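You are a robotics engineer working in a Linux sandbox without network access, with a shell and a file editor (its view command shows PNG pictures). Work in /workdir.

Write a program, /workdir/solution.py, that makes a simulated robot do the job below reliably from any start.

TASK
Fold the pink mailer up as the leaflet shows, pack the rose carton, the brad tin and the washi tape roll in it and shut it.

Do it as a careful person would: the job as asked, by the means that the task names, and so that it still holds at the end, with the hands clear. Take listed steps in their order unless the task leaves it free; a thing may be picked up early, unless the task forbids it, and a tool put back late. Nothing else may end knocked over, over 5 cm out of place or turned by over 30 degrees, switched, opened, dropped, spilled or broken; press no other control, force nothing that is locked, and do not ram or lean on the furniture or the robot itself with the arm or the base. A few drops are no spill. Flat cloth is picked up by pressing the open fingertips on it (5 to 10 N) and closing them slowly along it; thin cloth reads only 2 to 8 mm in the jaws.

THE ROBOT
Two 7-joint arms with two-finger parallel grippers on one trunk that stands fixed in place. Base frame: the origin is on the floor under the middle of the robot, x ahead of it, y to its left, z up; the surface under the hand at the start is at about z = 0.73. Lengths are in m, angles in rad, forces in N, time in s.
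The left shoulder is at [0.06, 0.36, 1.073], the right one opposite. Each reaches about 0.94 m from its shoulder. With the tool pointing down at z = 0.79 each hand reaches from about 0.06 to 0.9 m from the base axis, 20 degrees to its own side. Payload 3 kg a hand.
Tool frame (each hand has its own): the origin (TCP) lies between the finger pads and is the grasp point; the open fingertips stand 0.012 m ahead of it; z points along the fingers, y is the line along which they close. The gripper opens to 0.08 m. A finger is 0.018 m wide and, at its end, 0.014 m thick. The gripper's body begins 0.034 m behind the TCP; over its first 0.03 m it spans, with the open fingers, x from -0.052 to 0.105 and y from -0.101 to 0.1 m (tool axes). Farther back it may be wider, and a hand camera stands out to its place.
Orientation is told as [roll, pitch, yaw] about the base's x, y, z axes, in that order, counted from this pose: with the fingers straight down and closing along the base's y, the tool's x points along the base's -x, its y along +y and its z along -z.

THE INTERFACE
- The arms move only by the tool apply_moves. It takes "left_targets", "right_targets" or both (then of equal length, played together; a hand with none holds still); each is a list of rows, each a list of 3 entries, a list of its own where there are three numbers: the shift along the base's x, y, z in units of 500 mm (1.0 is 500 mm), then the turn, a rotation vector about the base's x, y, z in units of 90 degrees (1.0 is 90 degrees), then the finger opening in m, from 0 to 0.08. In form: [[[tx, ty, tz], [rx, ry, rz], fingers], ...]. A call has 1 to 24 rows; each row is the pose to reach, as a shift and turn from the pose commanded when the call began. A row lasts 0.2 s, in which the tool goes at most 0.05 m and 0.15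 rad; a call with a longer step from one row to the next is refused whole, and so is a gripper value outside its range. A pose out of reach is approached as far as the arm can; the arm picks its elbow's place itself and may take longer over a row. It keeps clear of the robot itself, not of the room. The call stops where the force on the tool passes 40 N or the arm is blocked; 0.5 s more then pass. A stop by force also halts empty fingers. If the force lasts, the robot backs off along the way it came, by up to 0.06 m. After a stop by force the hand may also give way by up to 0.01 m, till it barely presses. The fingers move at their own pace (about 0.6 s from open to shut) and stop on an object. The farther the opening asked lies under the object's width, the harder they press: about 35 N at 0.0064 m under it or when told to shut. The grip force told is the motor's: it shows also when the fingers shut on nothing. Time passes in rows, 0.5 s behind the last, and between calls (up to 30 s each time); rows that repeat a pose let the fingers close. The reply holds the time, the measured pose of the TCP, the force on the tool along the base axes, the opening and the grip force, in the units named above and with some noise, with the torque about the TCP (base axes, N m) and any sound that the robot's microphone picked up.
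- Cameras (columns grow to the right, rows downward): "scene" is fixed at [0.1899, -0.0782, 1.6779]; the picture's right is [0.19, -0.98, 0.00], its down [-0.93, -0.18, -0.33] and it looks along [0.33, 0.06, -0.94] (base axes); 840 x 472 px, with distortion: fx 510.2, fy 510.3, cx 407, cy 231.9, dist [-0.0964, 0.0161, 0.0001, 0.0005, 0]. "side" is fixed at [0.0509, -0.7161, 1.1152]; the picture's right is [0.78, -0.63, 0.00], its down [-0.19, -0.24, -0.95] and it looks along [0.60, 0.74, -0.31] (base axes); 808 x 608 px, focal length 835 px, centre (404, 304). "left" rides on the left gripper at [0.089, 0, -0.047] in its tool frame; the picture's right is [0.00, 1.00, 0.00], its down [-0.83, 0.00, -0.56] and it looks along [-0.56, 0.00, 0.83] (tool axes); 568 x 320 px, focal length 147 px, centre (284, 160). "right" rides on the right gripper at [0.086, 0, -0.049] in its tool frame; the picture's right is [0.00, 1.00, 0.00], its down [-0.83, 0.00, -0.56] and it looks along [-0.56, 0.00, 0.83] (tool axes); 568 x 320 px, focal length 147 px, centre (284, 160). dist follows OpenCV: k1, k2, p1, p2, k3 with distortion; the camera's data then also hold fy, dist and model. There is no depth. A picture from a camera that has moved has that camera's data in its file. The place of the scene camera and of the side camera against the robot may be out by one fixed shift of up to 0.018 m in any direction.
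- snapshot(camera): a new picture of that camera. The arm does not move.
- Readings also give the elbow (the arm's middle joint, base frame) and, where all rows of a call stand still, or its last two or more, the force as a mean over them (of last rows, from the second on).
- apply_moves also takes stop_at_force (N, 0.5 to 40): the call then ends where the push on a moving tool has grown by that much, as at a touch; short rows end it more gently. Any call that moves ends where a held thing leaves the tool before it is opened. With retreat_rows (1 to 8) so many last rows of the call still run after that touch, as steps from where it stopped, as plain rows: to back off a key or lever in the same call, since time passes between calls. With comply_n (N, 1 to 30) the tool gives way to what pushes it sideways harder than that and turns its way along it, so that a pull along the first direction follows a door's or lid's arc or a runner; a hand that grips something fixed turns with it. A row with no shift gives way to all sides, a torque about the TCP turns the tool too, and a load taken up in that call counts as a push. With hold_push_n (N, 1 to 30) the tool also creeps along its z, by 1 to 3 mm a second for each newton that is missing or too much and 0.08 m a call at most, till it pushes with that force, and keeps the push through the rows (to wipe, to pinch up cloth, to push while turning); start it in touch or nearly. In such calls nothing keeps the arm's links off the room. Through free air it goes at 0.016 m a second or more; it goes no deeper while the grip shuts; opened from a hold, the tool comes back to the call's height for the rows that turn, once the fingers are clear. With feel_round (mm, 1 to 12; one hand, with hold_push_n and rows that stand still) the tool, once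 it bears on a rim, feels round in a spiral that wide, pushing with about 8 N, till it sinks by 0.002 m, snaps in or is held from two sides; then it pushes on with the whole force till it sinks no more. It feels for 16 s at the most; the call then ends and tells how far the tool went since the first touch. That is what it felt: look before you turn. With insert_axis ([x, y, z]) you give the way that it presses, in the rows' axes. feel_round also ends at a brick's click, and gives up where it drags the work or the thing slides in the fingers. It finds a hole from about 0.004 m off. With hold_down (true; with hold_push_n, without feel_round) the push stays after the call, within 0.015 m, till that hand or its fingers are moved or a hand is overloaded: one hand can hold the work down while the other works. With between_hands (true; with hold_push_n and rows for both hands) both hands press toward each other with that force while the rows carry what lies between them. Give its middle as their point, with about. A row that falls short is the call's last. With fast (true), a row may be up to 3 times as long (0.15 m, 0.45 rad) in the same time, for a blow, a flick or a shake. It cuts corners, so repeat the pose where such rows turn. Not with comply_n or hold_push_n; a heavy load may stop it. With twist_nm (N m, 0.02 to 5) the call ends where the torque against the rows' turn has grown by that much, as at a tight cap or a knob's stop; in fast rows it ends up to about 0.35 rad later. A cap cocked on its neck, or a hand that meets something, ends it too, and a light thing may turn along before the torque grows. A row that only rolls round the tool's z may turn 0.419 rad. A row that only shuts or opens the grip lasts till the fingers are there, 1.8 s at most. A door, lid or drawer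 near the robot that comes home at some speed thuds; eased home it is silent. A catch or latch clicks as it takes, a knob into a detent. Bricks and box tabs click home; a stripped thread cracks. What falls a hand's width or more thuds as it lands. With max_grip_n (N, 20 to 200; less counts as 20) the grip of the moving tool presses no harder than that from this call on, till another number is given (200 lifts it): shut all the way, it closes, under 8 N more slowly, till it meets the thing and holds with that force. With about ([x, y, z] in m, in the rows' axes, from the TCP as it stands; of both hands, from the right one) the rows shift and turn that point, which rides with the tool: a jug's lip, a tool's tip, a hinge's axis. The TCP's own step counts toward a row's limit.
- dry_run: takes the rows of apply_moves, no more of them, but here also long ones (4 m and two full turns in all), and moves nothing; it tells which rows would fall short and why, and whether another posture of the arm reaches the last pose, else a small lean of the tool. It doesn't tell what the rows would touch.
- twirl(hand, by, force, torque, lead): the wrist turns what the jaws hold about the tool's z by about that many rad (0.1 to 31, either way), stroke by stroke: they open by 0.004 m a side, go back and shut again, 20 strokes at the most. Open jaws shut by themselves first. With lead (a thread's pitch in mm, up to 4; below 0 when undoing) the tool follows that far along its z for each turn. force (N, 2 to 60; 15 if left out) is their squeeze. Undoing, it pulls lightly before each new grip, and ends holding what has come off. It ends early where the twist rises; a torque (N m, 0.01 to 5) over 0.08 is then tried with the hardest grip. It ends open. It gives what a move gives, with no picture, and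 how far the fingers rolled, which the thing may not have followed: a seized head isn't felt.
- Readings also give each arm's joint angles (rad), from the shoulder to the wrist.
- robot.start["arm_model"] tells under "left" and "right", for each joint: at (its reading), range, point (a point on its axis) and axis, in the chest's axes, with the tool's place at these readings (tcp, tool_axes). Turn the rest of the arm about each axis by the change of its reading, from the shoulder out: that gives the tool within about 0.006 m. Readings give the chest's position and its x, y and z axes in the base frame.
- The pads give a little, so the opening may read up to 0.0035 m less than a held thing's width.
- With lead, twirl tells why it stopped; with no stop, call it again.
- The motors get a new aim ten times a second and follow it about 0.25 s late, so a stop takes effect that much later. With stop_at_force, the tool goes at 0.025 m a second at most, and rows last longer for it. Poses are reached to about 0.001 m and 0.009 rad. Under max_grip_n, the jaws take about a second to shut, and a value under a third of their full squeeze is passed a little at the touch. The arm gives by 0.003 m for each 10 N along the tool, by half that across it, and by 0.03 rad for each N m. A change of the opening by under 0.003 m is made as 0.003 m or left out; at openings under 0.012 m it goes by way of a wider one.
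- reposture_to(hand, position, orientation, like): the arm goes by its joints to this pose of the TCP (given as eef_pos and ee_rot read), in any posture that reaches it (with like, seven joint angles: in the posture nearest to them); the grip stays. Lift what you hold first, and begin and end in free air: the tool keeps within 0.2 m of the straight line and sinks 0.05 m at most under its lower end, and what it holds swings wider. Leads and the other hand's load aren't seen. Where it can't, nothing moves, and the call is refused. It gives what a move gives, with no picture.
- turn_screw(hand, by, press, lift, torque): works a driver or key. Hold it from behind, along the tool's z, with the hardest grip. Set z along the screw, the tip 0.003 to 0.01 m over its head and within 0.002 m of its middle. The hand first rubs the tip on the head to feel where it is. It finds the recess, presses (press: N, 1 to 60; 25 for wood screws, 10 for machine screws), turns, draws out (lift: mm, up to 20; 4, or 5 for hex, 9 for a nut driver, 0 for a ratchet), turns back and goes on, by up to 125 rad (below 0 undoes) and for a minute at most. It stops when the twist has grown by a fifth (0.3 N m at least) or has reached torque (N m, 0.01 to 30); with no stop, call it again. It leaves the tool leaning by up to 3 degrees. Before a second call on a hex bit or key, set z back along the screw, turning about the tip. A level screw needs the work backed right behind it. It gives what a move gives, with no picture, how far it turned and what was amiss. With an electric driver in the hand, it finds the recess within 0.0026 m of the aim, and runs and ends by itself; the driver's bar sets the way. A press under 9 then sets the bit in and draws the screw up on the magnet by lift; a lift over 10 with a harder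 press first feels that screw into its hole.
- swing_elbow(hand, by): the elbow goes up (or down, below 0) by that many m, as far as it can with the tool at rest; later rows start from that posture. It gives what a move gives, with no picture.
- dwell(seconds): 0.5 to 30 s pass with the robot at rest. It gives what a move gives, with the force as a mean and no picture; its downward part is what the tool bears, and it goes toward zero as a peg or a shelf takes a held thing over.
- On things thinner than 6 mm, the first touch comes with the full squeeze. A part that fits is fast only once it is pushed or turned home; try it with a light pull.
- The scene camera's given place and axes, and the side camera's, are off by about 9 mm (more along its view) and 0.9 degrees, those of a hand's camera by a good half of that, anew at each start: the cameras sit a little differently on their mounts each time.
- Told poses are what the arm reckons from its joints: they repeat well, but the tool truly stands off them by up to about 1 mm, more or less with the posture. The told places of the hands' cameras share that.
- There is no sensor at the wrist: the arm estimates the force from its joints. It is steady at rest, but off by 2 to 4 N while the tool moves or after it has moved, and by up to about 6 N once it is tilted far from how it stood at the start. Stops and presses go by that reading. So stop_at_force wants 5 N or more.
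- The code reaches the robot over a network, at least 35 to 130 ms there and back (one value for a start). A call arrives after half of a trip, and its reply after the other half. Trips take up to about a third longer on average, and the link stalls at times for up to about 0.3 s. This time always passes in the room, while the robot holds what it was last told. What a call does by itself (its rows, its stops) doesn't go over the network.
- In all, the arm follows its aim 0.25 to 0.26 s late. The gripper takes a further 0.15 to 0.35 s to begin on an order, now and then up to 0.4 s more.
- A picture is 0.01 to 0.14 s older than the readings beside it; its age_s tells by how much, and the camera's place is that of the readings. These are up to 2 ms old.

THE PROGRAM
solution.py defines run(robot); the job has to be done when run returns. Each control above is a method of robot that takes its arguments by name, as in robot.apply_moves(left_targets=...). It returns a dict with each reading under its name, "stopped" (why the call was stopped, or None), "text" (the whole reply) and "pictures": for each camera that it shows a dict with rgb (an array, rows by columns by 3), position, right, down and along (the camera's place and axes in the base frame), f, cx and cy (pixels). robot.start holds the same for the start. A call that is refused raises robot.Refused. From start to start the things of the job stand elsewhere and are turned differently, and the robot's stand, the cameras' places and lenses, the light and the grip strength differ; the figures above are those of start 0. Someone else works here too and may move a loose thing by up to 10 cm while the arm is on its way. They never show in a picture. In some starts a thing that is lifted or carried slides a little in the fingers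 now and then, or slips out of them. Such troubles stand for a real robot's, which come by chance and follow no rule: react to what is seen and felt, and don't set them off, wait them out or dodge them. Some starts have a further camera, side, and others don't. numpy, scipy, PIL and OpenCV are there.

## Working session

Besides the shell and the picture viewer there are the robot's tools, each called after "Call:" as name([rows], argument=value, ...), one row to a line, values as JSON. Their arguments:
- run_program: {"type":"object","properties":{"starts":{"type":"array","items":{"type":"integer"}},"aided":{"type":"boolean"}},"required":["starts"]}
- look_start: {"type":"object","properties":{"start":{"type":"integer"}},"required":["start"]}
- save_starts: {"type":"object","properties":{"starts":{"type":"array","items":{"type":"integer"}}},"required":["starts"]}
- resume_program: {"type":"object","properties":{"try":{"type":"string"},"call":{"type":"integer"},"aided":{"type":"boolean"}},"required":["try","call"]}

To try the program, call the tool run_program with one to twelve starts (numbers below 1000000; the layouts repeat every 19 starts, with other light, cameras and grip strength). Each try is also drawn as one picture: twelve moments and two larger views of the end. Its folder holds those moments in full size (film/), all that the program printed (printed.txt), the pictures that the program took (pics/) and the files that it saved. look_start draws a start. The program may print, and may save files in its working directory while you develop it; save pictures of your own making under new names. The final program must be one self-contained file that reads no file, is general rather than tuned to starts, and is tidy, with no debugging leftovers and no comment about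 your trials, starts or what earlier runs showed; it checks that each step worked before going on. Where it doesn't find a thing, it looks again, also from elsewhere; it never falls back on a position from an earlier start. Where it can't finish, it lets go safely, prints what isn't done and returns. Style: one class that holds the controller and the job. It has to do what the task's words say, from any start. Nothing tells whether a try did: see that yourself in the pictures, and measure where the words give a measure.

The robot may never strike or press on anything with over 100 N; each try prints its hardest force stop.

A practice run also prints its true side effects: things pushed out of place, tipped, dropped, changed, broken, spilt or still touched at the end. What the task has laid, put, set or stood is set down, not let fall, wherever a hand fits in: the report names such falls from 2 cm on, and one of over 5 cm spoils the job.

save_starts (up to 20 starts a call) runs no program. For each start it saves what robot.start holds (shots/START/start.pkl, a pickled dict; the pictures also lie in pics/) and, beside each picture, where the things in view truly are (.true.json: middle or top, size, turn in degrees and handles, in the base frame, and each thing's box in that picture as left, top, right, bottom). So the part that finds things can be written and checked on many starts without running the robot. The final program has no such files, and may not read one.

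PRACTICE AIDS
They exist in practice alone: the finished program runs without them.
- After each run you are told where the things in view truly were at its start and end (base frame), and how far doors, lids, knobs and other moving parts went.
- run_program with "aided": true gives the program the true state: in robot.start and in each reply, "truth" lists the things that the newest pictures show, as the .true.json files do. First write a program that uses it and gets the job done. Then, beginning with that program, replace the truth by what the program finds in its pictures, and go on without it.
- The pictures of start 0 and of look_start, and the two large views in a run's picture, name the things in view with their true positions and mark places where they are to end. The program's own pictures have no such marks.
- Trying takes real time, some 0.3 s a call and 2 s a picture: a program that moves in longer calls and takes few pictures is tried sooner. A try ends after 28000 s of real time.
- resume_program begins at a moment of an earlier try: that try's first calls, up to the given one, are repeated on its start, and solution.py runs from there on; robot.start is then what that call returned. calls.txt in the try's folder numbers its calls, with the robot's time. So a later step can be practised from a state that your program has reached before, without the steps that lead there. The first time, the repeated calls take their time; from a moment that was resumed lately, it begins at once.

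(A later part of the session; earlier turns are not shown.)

```bash
cd /workdir; cat src/3_vision.py src/4_things.py
```

```text
    # ------------------------------------------------------------------ pictures

    def picture(self, camera):
        """A new picture, with its camera's place, colour maps, and a mask of what the hands leave in view."""
        shot = self.robot.snapshot(camera=camera)['pictures'][camera]
        rgb = cv2.GaussianBlur(shot['rgb'].astype(np.float32), (0, 0), .7)
        red, green, blue = np.log(rgb + 8).transpose(2, 0, 1)
        view = {
            'camera': camera, 'rgb': rgb, 'warm': red - green, 'cool': blue - green,
            'place': (vec(*shot['position']) - vec(0, 0, TABLE_HEIGHT)) * 1000,
            'axes': np.array([shot['right'], shot['down'], shot['along']], float),
            'focal': vec(shot['f'], shot.get('fy', shot['f'])), 'middle': vec(shot['cx'], shot['cy']) - .5,
            'lens': shot.get('dist'), 'hands': {hand: self.measured(hand) for hand in HANDS},
        }
        pinkness = np.minimum(view['warm'], .75 * view['warm'] + 2.5 * view['cool'])
        view['pink'] = np.clip((pinkness + .02) / .16, 0, 1) * (view['cool'] < .1 + .5 * view['warm'])
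        view['rosy'] = rgb @ np.float32([1, -2.5, 1.5])
        view['open'] = self.hand_mask(view)
        return view

    def camera_pose(self, view, mounts=None):
        correction = (mounts or self.mounts)[view['camera']]
        axes = Rotation.from_rotvec(correction[3:], degrees=True).as_matrix() @ view['axes']
        return view['place'] + correction[:3] @ view['axes'], axes

    def project(self, view, points, mounts=None):
        """The pixels of world points, and their depths."""
        place, axes = self.camera_pose(view, mounts)
        local = (points - place) @ axes.T
        flat = local[..., :2] / np.maximum(local[..., 2:], 1)
        if view['lens'] is not None:
            k1, k2, _, _, k3 = view['lens']
            square = np.minimum((flat ** 2).sum(-1, keepdims=True), 1.5)
            flat = flat * (1 + k1 * square + k2 * square ** 2 + k3 * square ** 3)
        return view['middle'] + view['focal'] * flat, local[..., 2]

    @staticmethod
    def sample(image, pixels):
        pixels = np.clip(pixels, -1e4, 1e4).astype(np.float32)
        return cv2.remap(image, pixels[..., 0], pixels[..., 1], cv2.INTER_LINEAR)

    def hand_mask(self, view):
        mask = np.ones(view['pink'].shape, np.float32)
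        for hand, (place, axes, opening) in view['hands'].items():
            blocks = [((-34, -105, -100), (34, 105, -31))]
            for sign in (-1, 1):
                blocks += [((-12, sign * (opening / 2 - 3), -12), (12, sign * (opening / 2 + 20), 15)),
                           ((-14, sign * (opening / 2 - 3), -34), (14, sign * (opening / 2 + 30), -8))]
            if hand != view['camera']:
                blocks += [((-58, -55, -330), (55, 55, -56)), ((30, -22, -92), (115, 22, -36))]
            for low, high in blocks:
                points = np.stack(np.meshgrid(*np.linspace(low, high, 5).T), -1).reshape(-1, 3)
                pixels, depth = self.project(view, points @ axes.T + place)
                if (depth > 15).sum() > 2:
                    cv2.fillConvexPoly(mask, cv2.convexHull(pixels[depth > 15].astype(np.int32)), 0)
        return mask

    def from_above(self, view, key, middle, size, cell, height=0.):
        """One of a picture's maps on a level plane (rows along y, columns along x), and where it is seen."""
        xs, ys = (middle[i] + cell * np.arange(-int(size[i] / 2 / cell), int(size[i] / 2 / cell) + 1) for i in (0, 1))
        grid = np.dstack([*np.meshgrid(xs, ys), np.full((len(ys), len(xs)), height)])
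        pixels, depth = self.project(view, grid)
        return self.sample(view[key], pixels), (self.sample(view['open'], pixels) > .99) & (depth > 20), grid

    def vantage(self, hand, middle, apart=125, height=200, turn=0):
        """A pose from which a hand's camera looks in at a place from that hand's side."""
        sign = 1 if hand == 'left' else -1
        heading = rz(sign * (90 + turn))
        place = vec(middle[0], middle[1] + sign * apart, height) + heading @ vec(50, 0, 0)
        return place, heading @ ry(13) @ rz(180) @ DOWN, 80

    # ------------------------------------------------------------------ the mailer's model in pictures

    @staticmethod
    def sample_pattern():
        """A map of the flat blank by panel number, and points along the panels' rims with their outward normals."""
        pattern, rim = np.zeros((600, 600), np.uint8), []
        for number, (_, _, _, outline) in enumerate(PANELS.values()):
            corners = np.array(outline, float)
            cv2.fillPoly(pattern, [np.round(corners + 300).astype(np.int32)], number + 1)
            way = np.sign(cv2.contourArea(corners.astype(np.float32), True))
            for start, end in zip(corners, np.roll(corners, -1, 0)):
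                length = np.linalg.norm(end - start)
                normal, count = way * vec(end[1] - start[1], start[0] - end[0]) / length, int(length / 5) + 1
                rim += [(number, *(start + (end - start) * (i + .5) / count), *normal) for i in range(count)]
        rim = np.array(rim)
        numbers = rim[:, 0].astype(int)
        beyond = np.round(rim[:, 1:3] + 1.4 * rim[:, 3:5] + 300).astype(int)
        names = list(PANELS)
        joined = [other > 0 and (PANELS[names[own]][0] == names[other - 1] or PANELS[names[other - 1]][0] == names[own])
                  for own, other in zip(numbers, pattern[beyond[:, 1], beyond[:, 0]])]
        return pattern, {'panel': numbers, 'point': np.c_[rim[:, 1:3], np.full(len(rim), CARD / 2)],
                         'normal': np.c_[rim[:, 3:5], np.zeros(len(rim))], 'crease': np.array(joined)}

    @staticmethod
    def placed_panels(box, folds):
        frames, heading = panel_frames(folds).values(), rz(box[2])
        return (np.array([heading @ axes for axes, _ in frames]),
                np.array([heading @ shift for _, shift in frames]) + vec(box[0], box[1], 0))

    def silhouette(self, view, panels, shrink=1):
        numbers = self.rim['panel']
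        points = np.einsum('nij,nj->ni', panels[0][numbers], self.rim['point']) + panels[1][numbers]
        pixels, depth = self.project(view, points)
        pixels = (np.clip((pixels + .5) / shrink - .5, -2000, 2000) * 8).astype(np.int32)
        mask = np.zeros([size // shrink for size in view['pink'].shape], np.uint8)
        for number in range(len(PANELS)):
            outline = pixels[(numbers == number) & (depth > 10)]
            if len(outline) > 2:
                cv2.fillPoly(mask, [outline], 1, shift=3)
        return mask

    def search_shape(self, views, loose, stray):
        """Bring the model's silhouette over the pink of the pictures, by trying shifts and fold angles."""
        votes = [cv2.resize((2 * view['pink'] - 1) * view['open'], None, fx=.5, fy=.5, interpolation=cv2.INTER_AREA)
                 for view in views]
        expected = dict(self.folds)

        def score(box, folds):
            panels = self.placed_panels(box, folds)
            cover = sum(vote[self.silhouette(view, panels, 2) > 0].sum() for view, vote in zip(views, votes))
            return cover - sum(.6 * abs(folds[name] - expected[name]) for name in loose)

        if stray > 32:
            shifts = [vec(x, y, turn) for x in range(-120, 121, 24) for y in range(-120, 121, 24)
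                      for turn in range(-45, 46, 15)]
            self.box = self.box + max(shifts, key=lambda shift: score(self.box + shift, self.folds))
        best = score(self.box, self.folds)
        for size in [size for size in (32, 16, 8, 4, 2) if size <= stray] or [0]:
            for _ in range(8 if size else 0):
                trials = [self.box + sign * size * step for step in np.diag([1, 1, .4]) for sign in (-1, 1)]
                scores = [score(box, self.folds) for box in trials]
                if max(scores) <= best:
                    break
                best, self.box = max(scores), trials[int(np.argmax(scores))]
            for name in loose if size <= 8 else ():
                angles = self.folds[name] + vec(-7, -3, 3, 7)
                if size in (8, 0) or size == stray:
                    angles = np.r_[angles, np.arange(-60 if name == 'lid' else 0, 116, 8)]
                for angle in angles:
                    trial = score(self.box, {**self.folds, name: angle})
                    if trial > best:
                        best, self.folds[name] = trial, angle

    def visible_rim(self, view, panels):
        """The rim points at which a picture should change from pink to something else."""
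        numbers, eye = self.rim['panel'], self.camera_pose(view)[0]
        eyes = np.einsum('nji,nj->ni', panels[0], eye - panels[1])
        sight = eyes[numbers] - self.rim['point']
        sight /= np.linalg.norm(sight, axis=1, keepdims=True)
        facing = np.sign(sight[:, 2:]) * vec(0, 0, 1)
        toward = (sight * self.rim['normal']).sum(1, keepdims=True)
        round_fold = self.rim['normal'] * np.abs(sight[:, 2:]) - facing * toward
        round_fold /= np.linalg.norm(round_fold, axis=1, keepdims=True) + 1e-9
        local = self.rim['point'] + CARD / 2 * np.where(self.rim['crease'][:, None], round_fold, facing)

        def placed(points):
            return np.einsum('nij,nj->ni', panels[0][numbers], points) + panels[1][numbers]

        points = placed(local)
        pixels, depth = self.project(view, points)
        tangent = self.project(view, placed(local + np.cross(vec(0, 0, 1), self.rim['normal'])))[0] - pixels
        outward = self.project(view, placed(local + self.rim['normal']))[0] - pixels
        normal = tangent[:, ::-1] * (1, -1) / (np.linalg.norm(tangent, axis=1, keepdims=True) + 1e-9)
        normal *= np.sign((normal * outward).sum(1, keepdims=True))
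        seen = (depth > 25) & (np.abs(sight[:, 2]) > .12)
        for offset in (-4, 4):
            seen &= self.sample(view['open'], (pixels + offset * normal)[None])[0] > .99
        for number, (axes, shift, own_eye) in enumerate(zip(*panels, eyes)):
            ray = (points - shift) @ axes - own_eye
            share = (CARD / 2 - own_eye[2]) / np.where(np.abs(ray[:, 2]) < 1e-6, 1e-6, ray[:, 2])
            cells = np.clip(own_eye[:2] + share[:, None] * ray[:, :2] + 300.5, 0, 599).astype(int)
            seen &= ~((numbers != number) & (share > 0) & ((1 - share) * depth > 2.5)
                      & (self.pattern[cells[:, 1], cells[:, 0]] == number + 1))
        mask = self.silhouette(view, panels)
        outline = self.sample(mask, (pixels + 3 * normal)[None])[0] == 0
        cut_face = ~self.rim['crease'] & (toward[:, 0] * CARD * view['focal'][0] > 1.2 * depth)
        keep = np.flatnonzero(seen & (outline | cut_face))
        return {'index': keep, 'local': local[keep], 'pixel': pixels[keep], 'normal': normal[keep],
                'weight': np.where(outline[keep], 1, .4)}

    def match_rim(self, view, panels, reach):
        """The visible rim points, each with the nearby place where the pink of the picture ends."""
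        rim = self.visible_rim(view, panels)
        if not len(rim['index']):
            return None
        steps = np.arange(-reach - 2, reach + 2.1, .5)
        lines = rim['pixel'][:, None] + steps[:, None] * rim['normal'][:, None]
        along = rim['normal'][:, None, ::-1] * (1, -1)
        pink, rosy = (np.mean([self.sample(view[key], lines + i * along) for i in (-1, 0, 1)], 0)
                      for key in ('pink', 'rosy'))
        drop = pink[:, :-8] - np.minimum(pink[:, 8:], pink[:, 6:-2])
        slope = rosy[:, 2:-6] - rosy[:, 6:-2]
        merit = np.clip(drop - .3, 0, .5) * np.clip(slope, 0, None) * np.exp(-.5 * (steps[4:-4] / reach) ** 2)
        best, each = np.clip(merit.argmax(1), 1, merit.shape[1] - 2), np.arange(len(merit))
        before, peak, after = (slope[each, best + i] for i in (-1, 0, 1))
        fine = np.clip((after - before) / np.maximum(2 * (2 * peak - before - after), 1e-3), -1.5, 1.5)
        rim['found'] = rim['pixel'] + (steps[4:-4][best] + .5 * fine)[:, None] * rim['normal']
        rim['matched'] = merit[each, best] > .5
        return rim

    def fit_model(self, views, slack, cameras=(), reaches=(8, 5, 3, 2, 2)):
        """Fit the mailer's place, the folds named in slack and these cameras' mounts to the edges in pictures.

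        Tells what share of the model's outline was found."""
        names = list(slack)

        def unpack(values):
            mounts = dict(zip(cameras, values[3 + len(names):].reshape(-1, 6)))
            return values[:3], {**self.folds, **dict(zip(names, values[3:]))}, {**self.mounts, **mounts}

        def misses(values):
            box, folds, mounts = unpack(values)
            axes, shifts = self.placed_panels(box, folds)
            parts = []
            for view, rim in matches:
                numbers = self.rim['panel'][rim['index']]
                points = np.einsum('nij,nj->ni', axes[numbers], rim['local']) + shifts[numbers]
                parts.append(((self.project(view, points, mounts)[0] - rim['found']) * rim['normal']).sum(1))
            return np.concatenate(parts)

        values = np.concatenate([self.box, [self.folds[name] for name in names], *(self.mounts[c] for c in cameras)])
        prior = np.r_[values[:3 + len(names)], np.zeros(6 * len(cameras))]
        spread = np.r_[5, 5, 3, list(slack.values()), [6, 6, 6, .7, .7, .7] * len(cameras)]
        for reach in reaches:
            panels = self.placed_panels(self.box, self.folds)
            matches = [(view, rim) for view in views for rim in [self.match_rim(view, panels, reach)] if rim]
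            if not matches:
                return 0.
            weight, matched = (np.concatenate([rim[key] for _, rim in matches]) for key in ('weight', 'matched'))
            miss = misses(values)
            jacobian = np.array([(misses(values + .05 * unit) - miss) / .05 for unit in np.eye(len(values))]).T
            change = np.zeros(len(values))
            for cut in reach * vec(1.5, 1, .8, .7):
                trust = .5 * weight * matched * np.clip(1 - ((miss + jacobian @ change) / cut) ** 2, 0, 1) ** 2
                change = -np.linalg.solve((jacobian.T * trust) @ jacobian + np.diag(spread ** -2.),
                                          (jacobian.T * trust) @ miss + (values - prior) / spread ** 2)
            values = values + change
            self.box, self.folds, self.mounts = unpack(values)
        return np.average(matched & (np.abs(miss + jacobian @ change) < 1.2), weights=weight)

    def look(self, *loose, stray=8):
        """Measure the mailer with both hands' cameras. The folds named may be far from what is expected."""
        views = [self.picture(hand) for hand in HANDS]
        box, folds, fits = self.box, self.folds, []
        for reach in (stray, 32, 120):
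            self.box, self.folds = box.copy(), dict(folds)
            self.search_shape(views, loose, reach)
            fits.append((self.fit_model(views, self.slack(loose)) - .05 * len(fits), self.box, self.folds))
            if fits[-1][0] > .68:
                break
        match, self.box, self.folds = max(fits, key=lambda fit: fit[0])
        if match < .5:
            self.box, self.folds = box, folds
            raise RuntimeError('the mailer is not seen as expected')

    def slack(self, loose):
        """How far each fold may be off: little while it is still flat or is locked in the box."""
        return {name: 10 if name in loose else 1 if self.fixed(name) or abs(angle) < 3 else 4
                for name, angle in self.folds.items()}

    def fixed(self, name):
        """Whether a latched side holds this fold square."""
        return any(name in ('front', 'back') or name.startswith(SIDES[side]) and 'wing' not in name
                   for side in self.locked)

    def latched(self, side):
        return side in self.locked

    # ------------------------------------------------------------------ finding the blank and the free table

    def footprint(self, yaw, cell):
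        half = int(290 / cell)
        mask = np.zeros((2 * half + 1, 2 * half + 1), np.float32)
        for _, _, _, outline in PANELS.values():
            corners = np.array(outline) @ rz(yaw)[:2, :2].T / cell + half
            cv2.fillPoly(mask, [np.round(corners).astype(np.int32)], 1)
        return mask

    def match_blank(self, views):
        """The place of the flat blank in these pictures, or None."""
        layers = [self.from_above(view, 'pink', (550, -50), (900, 1400), 8, CARD) for view in views]
        pink, grid = np.max([layer * seen for layer, seen, _ in layers], 0), layers[0][2]
        best, box = .55, None
        for yaw in range(-270, 90, 5):
            shape = self.footprint(yaw, 8)
            kernel = (2 * shape - cv2.dilate(shape, np.ones((7, 7)))) / shape.sum()
            _, score, _, (column, row) = cv2.minMaxLoc(cv2.filter2D(pink, -1, kernel, borderType=cv2.BORDER_CONSTANT))
            if score > best:
                best, box = score, vec(*grid[row, column, :2], yaw)
        return box

    def find_blank(self):
        """Find the flat blank, and learn from pictures of it how the hands' cameras truly sit."""
        self.move({hand: [(vec(480, -300 * side, 300), DOWN, 80)] for side, hand in SIDES.items()})
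        for middle in ((470, -130), (430, -250), (500, 0), (470, -130)):
            for hand in HANDS:
                self.swing_to(hand, self.vantage(hand, middle, 170, 300), 40)
            views = [self.picture(camera) for camera in HANDS + ('scene',)]
            self.box = self.match_blank(views)
            if self.box is None:
                continue
            middle = self.world((vec(0, 45, 0), DOWN, 0))[0]
            middle[0] = np.clip(middle[0], 450, 540)
            for turn in (65, 0, -65):
                self.move({hand: [self.vantage(hand, middle, 130, 220, turn)] for hand in HANDS})
                views += [self.picture(hand) for hand in HANDS]
            self.mounts = {camera: np.zeros(6) for camera in self.mounts}
            self.search_shape(views[3:], (), 16)
            if self.fit_model(views, {}, tuple(self.mounts), (12, 8, 8, 5, 3, 2, 2)) > .75:
                self.map_table(views)
                return
        raise RuntimeError('the flat mailer was not found')

    def map_table(self, views):
        """Mark what is not bare table, by the vote of several pictures, and find the board with the things on it."""
        against, total, green = 0, 0, 0
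        for view in views:
            warm, seen, grid = self.from_above(view, 'warm', (550, -100), (800, 1500), 5)
            cool, light = (self.from_above(view, key, (550, -100), (800, 1500), 5)[0] for key in ('cool', 'rgb'))
            local = np.clip((grid - vec(*self.box[:2], 0)) @ rz(self.box[2]) + 300, 0, 599).astype(int)
            blank, around = (cv2.dilate(self.pattern, np.ones((size, size)))[local[..., 1], local[..., 0]] > 0
                             for size in (25, 70))
            table, light = around & ~blank & seen, light.sum(2)
            if table.sum() < 100:
                continue
            warm, cool = warm - np.median(warm[table]), cool - np.median(cool[table])
            other = (np.hypot(warm, cool) > .16) | (light < .35 * np.median(light[table]))
            against, total, green = against + (other & seen & ~blank), total + seen, green + (seen & (warm < -.2))
        self.obstacles = cv2.medianBlur((against > .55 * total).astype(np.uint8), 3), grid
        count, _, stats, middles = cv2.connectedComponentsWithStats((green > .5 * total).astype(np.uint8))
        if count > 1:
            self.board = grid[0, 0, :2] + 5 * middles[1 + stats[1:, cv2.CC_STAT_AREA].argmax()]

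    def free_spot(self, wish, near, far, left, right, nearest=440):
        """The place closest to the wish that has so much bare table before, behind, left and right of it."""
        blocked, grid = self.obstacles
        kernel = np.ones(((left + right) // 5 + 1, (near + far) // 5 + 1), np.float32)
        crowding = cv2.filter2D(blocked.astype(np.float32), -1, kernel, anchor=(near // 5, right // 5))
        offset = grid[..., :2] - wish
        cost = 4 * crowding + np.hypot(2 * offset[..., 0], offset[..., 1])
        cost[(np.abs(grid[..., 1] - self.box[1]) > 300) | (grid[..., 0] < nearest)] = np.inf
        return grid[np.unravel_index(cost.argmin(), cost.shape)][:2]

    # ------------------------------------------------------------------ finding the three things

    def thing_scores(self, view, middle, size, height):
        """For each thing and heading, a map of how well its top fits the picture on a level plane."""
        rgb, seen, grid = self.from_above(view, 'rgb', middle, (size, size), CELL, height)
        colour = np.log(rgb + 8)
        warm, cool = colour[..., 0] - colour[..., 1], colour[..., 2] - colour[..., 1]
        slopes = [cv2.Sobel(cv2.GaussianBlur(colour, (0, 0), .7), -1, *order) / 8 for order in ((1, 0), (0, 1))]
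        inside = cv2.erode(seen.astype(np.uint8), np.ones((5, 5)))
        x, y = np.meshgrid(*[CELL * np.arange(-25, 26)] * 2)
        radius, bearing = np.hypot(x, y), np.degrees(np.arctan2(y, x))

        def edges(heading):
            across, along = (np.linalg.norm(slopes[0] * cos(angle) + slopes[1] * sin(angle), axis=2)
                             for angle in (heading, heading + 90))
            return inside * across / (across + along + .05)

        def mean_under(image, shape):
            return cv2.filter2D(image.astype(np.float32), -1, (shape / shape.sum()).astype(np.float32),
                                borderType=cv2.BORDER_CONSTANT)

        def all_of(parts):
            return np.exp(np.mean(np.log(np.clip(parts, .02, None)), 0))

        def line(distance):
            return np.exp(-.5 * distance ** 2)

        ring = all_of([mean_under(edges(heading), line(radius - 22) * (np.abs(wrap(bearing - heading)) < 15))
                       for heading in range(0, 360, 30)])
        purple = seen & (warm + cool > .2) & (np.minimum(warm, cool) > .02)
        pale = seen & (warm + cool < .2) & (np.abs(warm) < .17) & (cool > -.3)
        scores = {'washi tape roll': [(0, ring * mean_under(purple, line(radius - 19.5)))], 'rose carton': [],
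                  'brad tin': [(0, ring * mean_under(pale, np.abs(radius - 18) < 1.5))]}
        for yaw in range(0, 180, 5):
            along, across = x * cos(yaw) + y * sin(yaw), y * cos(yaw) - x * sin(yaw)
            pairs = (edges(yaw), along, 27, across, 10), (edges(yaw + 90), across, 20, along, 13)
            outline = [mean_under(image, line(out - way * reach) * (np.abs(beside - part * length) < .9 * length))
                       for image, out, reach, beside, length in pairs for way in (-1, 1) for part in (-1, 1)]
            border = (np.abs(along) < 24) & (np.abs(across) < 17) & ((np.abs(along) > 20) | (np.abs(across) > 13))
            scores['rose carton'].append((yaw, all_of(outline) * mean_under(pale, border)))
        return scores, grid

    def spot_things(self, middle, size):
        """Note the place, heading and footing of each thing that the left hand's camera shows around a place."""
        view, top = self.picture('left'), 20.5
        scores, grid = self.thing_scores(view, middle, size, CARD + top)
        green = self.from_above(view, 'warm', middle, (size, size), CELL, BOARD)[0] < -.12
        eye, free = self.camera_pose(view)[0], np.ones(green.shape)
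        for name, least in (('washi tape roll', .5), ('rose carton', .5), ('brad tin', .42)):
            yaw, score = max(scores[name], key=lambda pair: (pair[1] * free).max())
            score = score * free
            if score.max() > least:
                distance = np.linalg.norm(grid - grid[np.unravel_index(score.argmax(), score.shape)], axis=2)
                peak = np.clip(score - .85 * score.max(), 0, None) * (distance < 4)
                place = np.tensordot(peak, grid, 2) / peak.sum()
                floor = CARD if self.inside(place) else BOARD * (green[np.abs(distance - 34) < 4].mean() > .3)
                place = eye + (place - eye) * (eye[2] - floor - top) / (eye[2] - place[2])
                self.things[name] = vec(*place[:2], yaw, floor)
                free = free * (distance > 34)
```

```bash
cd /workdir; cat src/5_fold.py
```

```text
    # ------------------------------------------------------------------ moves that several steps share

    def stand_back(self, *hands):
        """Take free hands up and out to where their cameras see the whole mailer."""
        low = {hand: self.aim[hand] for hand in hands if self.aim[hand][0][2] < 160}
        if low:
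            self.move({hand: [shifted(pose, x=max(380 - pose[0][0], 0), z=165 - pose[0][2])]
                       for hand, pose in low.items()}, leeway=100)
        for hand in hands:
            self.swing_to(hand, self.vantage(hand, (max(self.box[0], 400), self.box[1])), 40)

    def pin_down(self, hand, pose, newtons, side=1):
        """Set the fingertips down at a pose and press."""
        unloaded = self.force(hand)[2]
        self.go(hand, settling(pose, newtons / 10), side, step=30)
        if not self.press_down(hand, unloaded + newtons, 10):
            raise RuntimeError('the fingertips found nothing to press on')

    def feel_table(self, poses):
        """Touch down at world poses beside the blank. Tells for each hand how much higher than reckoned it lands."""
        self.move({hand: settling(pose, 1.2) for hand, pose in poses.items()}, step=30)
        heights = {hand: self.measured(hand)[0][2] - pose[0][2] for hand, pose in poses.items()}
        if max(heights.values()) > 2.4:
            raise RuntimeError('a fingertip came down on something')
        return {hand: max(height, .2) for hand, height in heights.items()}

    def meet_edge(self, hand, pose, way):
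        """Creep along the table against the card's edge, expected at a pose, and correct the box's place by it."""
        way = rz(self.box[2]) @ way
        goal = self.world(pose)
        self.move({hand: [shifted(goal, *(-distance * way)) for distance in (7, 5, 4)]}, step=2)
        if not self.creep(hand, .5 * way, 7 - self.force(hand) @ way, 24):
            raise RuntimeError('the finger did not meet the edge of the card')
        self.box[:2] += (self.aim[hand][0] - goal[0])[:2]

    def let_up(self, hand):
        if self.pressing == hand:
            self.pressing = None
            self.relax(hand)
        self.lift(hand, 18, step=4)

    def pinch(self, hand, pose, side=1):
        """Close the jaws on card in steps, and make sure that it is between them."""
        self.go(hand, jaws(pose, *np.arange(pose[2] - 13, 5, -13), 0, 0, 0), side)
        if not 1.5 < self.measured(hand)[2] < 6:
            raise RuntimeError('the jaws did not close on the card')

    @staticmethod
    def front_grip(angle, opening=0):
        """The grip near the front wall's end that leaves the box's right side free."""
        return on_panel('front', {'front': angle}, (-55, -94.5, CARD / 2)), rx(90 - angle) @ ry(-28) @ DOWN, opening

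    def move_holder(self, poses, **options):
        self.move({SIDES[-self.holder]: [self.world(pose, self.holder, self.grip_box) for pose in poses]}, **options)

    def lean_front(self, angle):
        self.move_holder([self.front_grip(a) for a in sweep(self.grip_angle, angle, 4)])
        self.folds['front'] = self.grip_angle = angle

    def hold_front(self, side):
        """Take the front wall with the hand that does not work on this side."""
        hand = SIDES[-side]
        if self.holder == side and self.measured(hand)[2] > 1.5:
            return
        if self.holder:
            self.stand_back(self.release_front())
        above = drawn_back(self.front_grip(min(self.folds['front'], 77), 40), 70)
        self.swing_to(hand, self.world(shifted(above, z=20), side), 55)
        self.look('front')
        entry, grip = self.front_grip(min(self.folds['front'], 78), 40), self.front_grip(self.folds['front'], 40)
        self.go(hand, [drawn_back(entry, 70), entry, grip], side, step=25)
        self.pinch(hand, grip, side)
        self.holder, self.grip_box, self.grip_angle = side, self.box.copy(), self.folds['front']

    def release_front(self):
        """Let go of the front wall where it will rest, and tell which hand is free now."""
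        if not any(self.latched(side) for side in SIDES):
            self.lean_front(80)
        grip = self.front_grip(self.grip_angle, 30)
        self.move_holder([grip] * 3 + [shifted(grip, y=-15, z=55), (vec(-130, -60, 190), DOWN, 30)], step=30)
        hand, self.holder = SIDES[-self.holder], None
        return hand

    def carry(self, spot, yaw=-90):
        """Slide the mailer by its front wall to a spot, the free hand keeping it in view."""
        start, held, worker = self.box.copy(), self.grip_box.copy(), SIDES[self.holder]
        way = vec(*(spot - start[:2]), wrap(yaw - start[2]))
        if np.abs(way).max() > 4:
            paths = {hand: [] for hand in HANDS}
            for share in sweep(0, 1, 1 / max(np.hypot(*way[:2]) / 25, abs(way[2]) / 5)):
                self.box = start + share * way
                self.grip_box = self.box + rz(share * way[2]) @ (held - start)
                paths[SIDES[-self.holder]].append(self.world(self.front_grip(self.grip_angle), self.holder, self.grip_box))
                paths[worker].append(self.vantage(worker, self.box))
            self.move(paths)
        self.move_holder([shifted(self.front_grip(self.grip_angle), z=-3)], step=2)
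        self.look()
        if self.measured(SIDES[-self.holder])[2] < 1.5:
            raise RuntimeError('the front wall slipped out of the jaws')

    def present(self, side, angle, room):
        """Hold the mailer, its front wall at this angle, where a hand has so much room beside this side."""
        self.hold_front(side)
        self.lean_front(angle)
        other = 215 if self.folds[f'{SIDES[-side]} outer'] < 30 else 200
        left, right = (other, room) if side > 0 else (room, other)
        self.carry(self.free_spot((495, -60), 75, 110, left, right, nearest=490))

    # ------------------------------------------------------------------ folding

    def blank_spot(self):
        return vec(*self.free_spot((485, -60), 95, 230, 190, 375), self.box[2] + wrap(-150 - self.box[2]) - 30)

    def blank_in_place(self):
        return np.all(np.abs(self.box - self.blank_spot()) < (15, 10, 7))

    def turn_blank(self):
        """Set a fingertip of each hand in a corner of the blank and slide it round, till its lid lies to the right."""
        def in_corner(side, gap, height, share=0):
            point = 134 + gap, ends[side] * (63 + gap), table[hands[side]] + height
            return self.world(touching(point, rz(180) @ DOWN, (0, 0, 12), 0), side, self.box + share * (goal - self.box))

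        def drive(*stops, **options):
            self.move({hand: [in_corner(side, *stop) for stop in stops] for side, hand in hands.items()}, **options)

        way = self.blank_spot() - self.box
        way /= np.ceil(max(abs(way[2]), 1) / 80)
        goal = self.box + way
        halfway = goal[2] - way[2] / 2
        hands = {side: SIDES[side if sin(halfway) < 0 else -side] for side in SIDES}
        ends = {side: -np.sign((way @ rz(halfway))[1] + side * 134 * np.radians(way[2])) for side in SIDES}
        table = dict.fromkeys(HANDS, 0)
        self.stand_back(*HANDS)
        drive((9, 75), leeway=60)
        self.look()
        table = self.feel_table({hand: in_corner(side, 9, 0) for side, hand in hands.items()})
        drive((9, 1.3), (4, 1.3), *[(1.5, 1.3, share) for share in [0] + sweep(0, 1, .05)], step=9, turn_step=4)
        drive((5, 5, 1), (7, 30, 1), step=20)
        self.box = goal
        self.stand_back(*HANDS)
        self.look(stray=32)

    def raise_front(self):
        """Lift the front wall's edge by friction, get a finger behind it and bend it well past upright."""
        def by_edge(out, up):
            return touching((45, -51.5 - out, up), rx(-1) @ rz(180) @ DOWN, (0, -29, 12), 30)

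        def by_face(out, up, tilt=0):
            return touching((35, -51.5 - out, up), rx(tilt) @ rz(90) @ DOWN, (-9, 0, 12), 30)

        def pushing(angle):
            tilt = interp(angle, (25, 60, 90, 140), (0, 15, 22, 22))
            return by_face(*chain_end([52.5], [angle], tilt, interp(angle, (15, 65, 140), (9, 10, 7))), tilt)

        def hold():
            return touching((-15, 29, CARD), rx(-17) @ rz(-90) @ DOWN, (8, 0, 11.5), 80)

        self.swing_to('left', self.world(by_edge(90, 130)), 35)
        self.swing_to('right', self.world(shifted(hold(), y=30, z=120)))
        self.look('front')
        self.pin_down('right', hold(), 17)
        if self.folds['front'] < 12:
            self.go('left', [by_edge(70, 120)])
            low = self.feel_table({'left': self.world(by_edge(59, 0))})['left'] + .3
            self.meet_edge('left', by_edge(50.5, low), vec(0, 1, 0))
            arc = [by_edge(*chain_end([50.5], [angle], 0)) for angle in sweep(0, 52, 3)]
            self.go('left', arc + [by_edge(48, 47), by_edge(70, 50)])
        self.go('left', [by_face(75, 50), by_face(62, 20)])
        self.go('left', [by_face(58, 5), pushing(15)], step=4)
        self.go('left', [pushing(angle) for angle in sweep(15, 153, 4) + [153] * 3 + sweep(153, 60, 8)] + [by_face(50, 130)])
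        self.let_up('right')
        self.folds.update({'front': 77, 'left front ear': -10, 'right front ear': -10})
        self.stand_back(*HANDS)
        self.look('front')

    def raise_back(self):
        """Prop the lid up from its far end, then take it by a wing and bend the back wall well past upright."""
        def by_edge(out, up):
            return touching((20, 51.5 + out, up), DOWN, (0, -14, 12), 0)

        def by_face(out, up, tilt=0):
            return touching((20, 51.5 + out, up), rx(-tilt) @ rz(-90) @ DOWN, (-9, 0, 12), 20)

        def propping(angle):
            lid, tilt = interp(angle, (0, 10, 20, 40, 70), (6, 16, 25, 38, 54)), interp(angle, (0, 12), (0, 28))
            return by_face(*chain_end(LID_CHAIN, (angle, lid, lid / 4), tilt, interp(angle, (0, 20), (14, 16)),
                                      interp(angle, (0, 10, 25), (2, 1, 0))), tilt)

        def by_wing(back, lid, opening=0, taut=0):
            axes, shift = panel_frames({'back': back, 'lid': lid})['lid']
            return axes @ vec(-93, 170 + taut, CARD / 2) + shift, axes @ rz(35) @ rx(90) @ rz(180), opening

        def hauling(angle):
            trailing = interp(angle, (back, max(back + 1, 70), 90, 145), (lid + 3, min(lid, 10), -10, -100))
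            return by_wing(angle, trailing, 0, interp(angle, (45, 65, 100, 125), (0, 3.5, 3.5, 0)))

        hold = touching((25, -27, CARD), rx(17) @ rz(90) @ DOWN, (8, 0, 11.5), 80)
        self.swing_to('right', self.world(by_edge(205, 170)))
        self.swing_to('left', self.world(shifted(hold, y=-30, z=130)))
        self.look()
        self.pin_down('left', hold, 17)
        if on_panel('tuck', self.folds, (0, 250, 0))[2] < 9:
            low = self.feel_table({'right': self.world(by_edge(205, 0))})['right'] + .3
            self.meet_edge('right', by_edge(196.6, low), vec(0, -1, 0))
            self.go('right', [by_edge(*chain_end(LID_CHAIN, (a, 1.15 * a, .35 * a), 0, 0, interp(a, (10, 22), (2, 5))))
                              for a in sweep(0, 12, 1) + sweep(12, 22, 2) + sweep(22, 5, 3)])
            self.go('right', [by_edge(215, 35), by_edge(215, 150)], step=20)
            self.folds['lid'] = 8
            self.move({'right': [self.vantage('right', self.world((vec(0, 70, 0), DOWN, 0))[0])]})
            self.look('lid')
            if on_panel('tuck', self.folds, (0, 250, 0))[2] < 9:
                raise RuntimeError('the end of the lid did not come up')
        if self.folds['back'] < 20 or self.folds['back'] + self.folds['lid'] < 35:
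            self.go('right', [by_face(215, 150), by_face(207, 25)])
            self.go('right', [by_face(205, 6), by_face(204, 2.5), by_face(196.5, 2.5)], step=4)
            self.go('right', [propping(angle) for angle in sweep(0, 12, 1) + sweep(12, 65, 2)])
            self.go('right', [by_face(40, 182, 28), by_face(110, 190, 28)], step=30)
            self.folds.update(back=31, lid=18)
        back, lid = self.folds['back'], self.folds['lid']
        self.swing_to('right', self.world(shifted(drawn_back(by_wing(back, lid + 8, 80), 90), z=20)))
        self.go('right', [drawn_back(by_wing(back, lid + 5, 80), 50), by_wing(back, lid + 3, 80)], step=20)
        self.pinch('right', by_wing(back, lid + 3, 80))
        self.go('right', [hauling(a) for a in sweep(back, 145, 3) + [145] * 2]
                + [by_wing(145, a) for a in sweep(-100, -70, 6)])
        self.let_up('left')
        self.go('left', [shifted(hold, y=-10, z=45), shifted(hold, y=-130, z=110)])
        self.go('right', [by_wing(a, -70) for a in sweep(145, 164, 3) + [164] * 3])
        self.go('right', [by_wing(a, interp(a, (83, 164), (-40, -70))) for a in sweep(164, 83, 5)])
        self.go('right', jaws(by_wing(83, -40), 50, 50, 50) + [drawn_back(by_wing(83, -40, 50), 90)])
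        self.folds.update({'back': 79, 'lid': -46, 'left back ear': -14, 'right back ear': -14})
        self.lift('right', 50)
        self.stand_back(*HANDS)
        self.look('back', 'lid')

    def fold_ears(self, side):
        """Sweep this side's two ears in, well past square."""
        def bearing(axes, normal, half, reach):
            facing = np.clip(4 * normal @ axes, -1, 1)
            return 9 * facing[0], half + reach * facing[1], 12

        def at_back(angle, gap=0):
            wall = interp(angle, (-20, 20, 90, 160), (self.folds['back'], 87, 86, 84))
            frame, shift = panel_frames({'back': wall, 'right back ear': angle})['right back ear']
            spot = vec(interp(angle, (0, 60), (116, 114)), interp(angle, (45, 110), (77.5, 70)), -gap)
            opening = interp(angle, (15, 45, 90), (60, 36, 24))
            axes = (ry(interp(angle, (45, 110), (0, 12))) @ rz(interp(angle, (15, 75, 135), (0, -75, -85)))
                    @ ry(interp(angle, (0, 30, 75, 110, 150), (30, 28, 12, 10, 16))) @ rz(180) @ DOWN)
            return touching(frame @ spot + shift, axes, bearing(axes, frame[:, 2], -opening / 2 - 7, 7), opening)

        def at_front(angle, gap=0):
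            frame, shift = panel_frames({'front': 88, 'right front ear': angle})['right front ear']
            axes = ry(interp(angle, (90, 160), (15, 22))) @ rz(100) @ DOWN
            return touching(frame @ vec(113, -77.5, -gap) + shift, axes, bearing(axes, frame[:, 2], 0, 14), 0)

        hand = SIDES[side]
        self.present(side, 88, 290)
        behind = at_back(-20, 12)
        self.swing_to(hand, self.world(shifted(behind, x=50, z=100), side), 40)
        self.go(hand, [shifted(behind, x=50, z=21), behind, at_back(-20)], side, step=15)
        self.go(hand, [at_back(angle) for angle in sweep(-20, 170, 6) + [170] * 3 + sweep(170, 75, 10)], side)
        self.go(hand, [shifted(at_back(75, 6), z=70), shifted(at_front(-20, 6), z=70), at_front(-20, 6)], side, step=25)
        self.go(hand, [at_front(angle) for angle in sweep(-20, 171, 6) + [171] * 3 + sweep(171, 75, 10)], side)
        self.folds.update({f'{hand} front ear': 86, f'{hand} back ear': 86, 'back': 76})
        self.stand_back(hand)
        self.look(f'{hand} front ear', f'{hand} back ear', 'back')

    def raise_side(self, side):
        """Tip the mailer a little, slip a slanting pad under this side and push its outer wall upright."""
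        def ramp(x, z):
            return touching((x, -20, z), ry(42) @ rz(90) @ DOWN, (0, -40, 12), 80)

        def pushing(angle):
            out, up = chain_end(SIDE_CHAIN, (angle, interp(angle, (7, 35), (8, 22)), 0), 42, interp(angle, (20, 50), (10, 16)))
            return ramp(83.2 + out, up)

        hand = SIDES[side]
        self.present(side, 88, 285 if side < 0 else 345)
        self.swing_to(hand, self.world(ramp(215, 110), side), 35)
        grip, pivot = self.front_grip(88), vec(-83.2, 0, 0)
        self.move_holder([(pivot + ry(-7) @ (grip[0] - pivot), ry(-7) @ grip[1], 0)], turn_step=1.7)
        self.go(hand, [ramp(212, 40)], side, step=30)
        self.go(hand, [ramp(208, 18), ramp(185, 18)], side, step=8)
        self.move_holder([grip, shifted(grip, z=-4)], step=3, turn_step=1.7)
        self.go(hand, [pushing(angle) for angle in sweep(7, 91, 4) + [80, 65, 50, 40]], side)
        self.go(hand, [shifted(pushing(40), x=50), shifted(pushing(40), x=105, z=10)], side)
        self.move_holder([grip])
        self.folds[f'{hand} outer'] = 44
        self.stand_back(hand)
        self.look(f'{hand} outer', f'{hand} top')

    def square_walls(self, side):
        """Press the fingertips on the corners of the far ears and draw both walls upright by them."""
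        def corner(angle):
            return 51.5 + 51 * cos(angle) - 22 * sin(angle), CARD / 2 + 51 * sin(angle) + 22 * cos(angle)

        def drawing(share, down):
            front, back = (corner(interp(share, (0, .65), (min(self.folds[name], 84), 90))) for name in ('front', 'back'))
            point = -81, (back[0] - front[0]) / 2, (front[1] + back[1]) / 2 - down
            return touching(point, ry(-20) @ DOWN, (0, 0, 12), min(80, front[0] + back[0] - 7) - max(0, share - .65) * 36)

        hand = self.release_front()
        self.swing_to(hand, self.world(drawing(0, -80), side))
        self.look('front', 'back', stray=0)
        self.pin_down(hand, drawing(0, 0), 18, side)
        down = self.world(drawing(0, 0), side)[0][2] - self.aim[hand][0][2]
        self.go(hand, [drawing(share, down) for share in sweep(0, 1, .07)], side)
        self.move({hand: jaws(self.aim[hand], self.measured(hand)[2] + 6.5) * 7}, hold_push_n=15, hold_down=True)
        self.pressing = hand

    def spread_walls(self, side):
        """Open the fingers between the front and the back wall, so that neither leans in under the side's top."""
        def between(height, opening):
            return touching((-60, 0, height), ry(-20) @ DOWN, (0, 0, 12), opening)

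        hand = SIDES[-side]
        self.let_up(hand)
        self.go(hand, [between(72, 56), between(44, 56)], side, step=10)
        self.go(hand, jaws(between(44, 56), 64, 70, 75, 75), side)

    def roll_side_in(self, side):
        """Roll this side's inner wall over the ears, between the two fingers, till its tab sits in the floor."""
        def straddling(x, z, tilt, opening, reach=0):
            return touching((x, -15, z), ry(tilt) @ rz(90) @ DOWN, (0, opening / 2 + reach, 12), opening)

        def lifting(angle, gap=0):
            bend, tilt = interp(angle, (25, 45, 80, 90), (10, 14, 50, 82)), interp(angle, (25, 60), (22, 36))
            out, up = chain_end(SIDE_CHAIN, (angle, .75 * bend, .25 * bend), tilt, 10)
            return straddling(83.2 + out + gap, up, tilt, interp(angle, (25, 60), (20, 52)), 14)

        def tucking(heading):
            clearing = np.degrees(np.arccos(np.clip(
                (54 * cos(270 - heading) + 1.5 * sin(270 - heading) - 51.6) / 6.8, -1, 1)))
            top = min(interp(heading, (180, 228), (66, 98)), clearing)
            out, up = chain_end((53, 6.8, 39), (90, top, heading - 90 - top))
            tilt = interp(heading, (180, 215, 248), (36, 18, 0))
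            return straddling(83.2 + out, up, tilt, (1.5 - out) / cos(tilt))

        def seat():
            """Press with the palm. The jaws only guide the wall: if they gripped it, they would bear the push."""
            for _ in range(26):
                push = self.force(hand)[2] - unloaded
                if push > (14 if self.clicked else 19):
                    break
                if not self.clicked and (self.measured(hand)[2] > 11.2 or self.reading[f'{hand}_grasp_force'] > 10):
                    self.lift(hand, max(push, 0) / 3)
                    self.move({hand: jaws(self.aim[hand], 15, 15, 10.4, 10.4, 10.4)})
                else:
                    self.lift(hand, -2 if push < 8 else -1)
            self.lift(hand, 4, step=3)

        hand, first, again = SIDES[side], not self.latched(-side), side in self.curled
        self.present(side, 88, 285 if side < 0 else 345)
        if again:
            if first:
                self.square_walls(side)
            self.swing_to(hand, self.world(shifted(tucking(176), x=60, z=100), side), 35)
            self.go(hand, [shifted(tucking(176), x=x, z=z) for x, z in ((55, 10), (30, 10), (10, 6))], side, step=15)
        else:
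            self.swing_to(hand, self.world(shifted(lifting(30, 20), z=60), side), 35)
            self.go(hand, [lifting(30, 20)] + [lifting(angle) for angle in [30] + sweep(30, 90, 4.5)], side)
        self.go(hand, [tucking(heading) for heading in (176, 178, 180, 180)], side, step=10)
        if first and not again:
            self.folds.update({f'{hand} outer': 91, f'{hand} top': 68, f'{hand} inner': 20,
                               f'{hand} front ear': 95, f'{hand} back ear': 95})
            self.square_walls(side)
        unloaded, self.clicked = self.force(hand)[2], False
        self.go(hand, [tucking(heading) for heading in sweep(180, 248, 4) + sweep(248, 270, 2) + [270] * 2], side)
        self.curled.add(side)
        self.folds.update({f'{hand} outer': 50, f'{hand} top': 54, f'{hand} inner': 62})
        seat()
        if first and not self.clicked:
            self.spread_walls(side)
            seat()
        self.lift(hand, 6, step=3)
        self.move({hand: jaws(self.aim[hand], 22, 30, 30 if self.clicked else 55)})
        self.lift(hand, 60, step=20)
        if first:
            self.let_up(SIDES[-side])
            self.stand_back(SIDES[-side])
        else:
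            self.move_holder([self.front_grip(self.grip_angle)])
        if not self.clicked:
            raise RuntimeError('the tab did not click home')
        self.locked.add(side)
        self.folds.update({name: 90 for name in self.folds if name.startswith(hand) and 'wing' not in name})
        self.folds.update({'front': 89, 'back': 88})
        self.stand_back(hand)
        self.look('lid')
```

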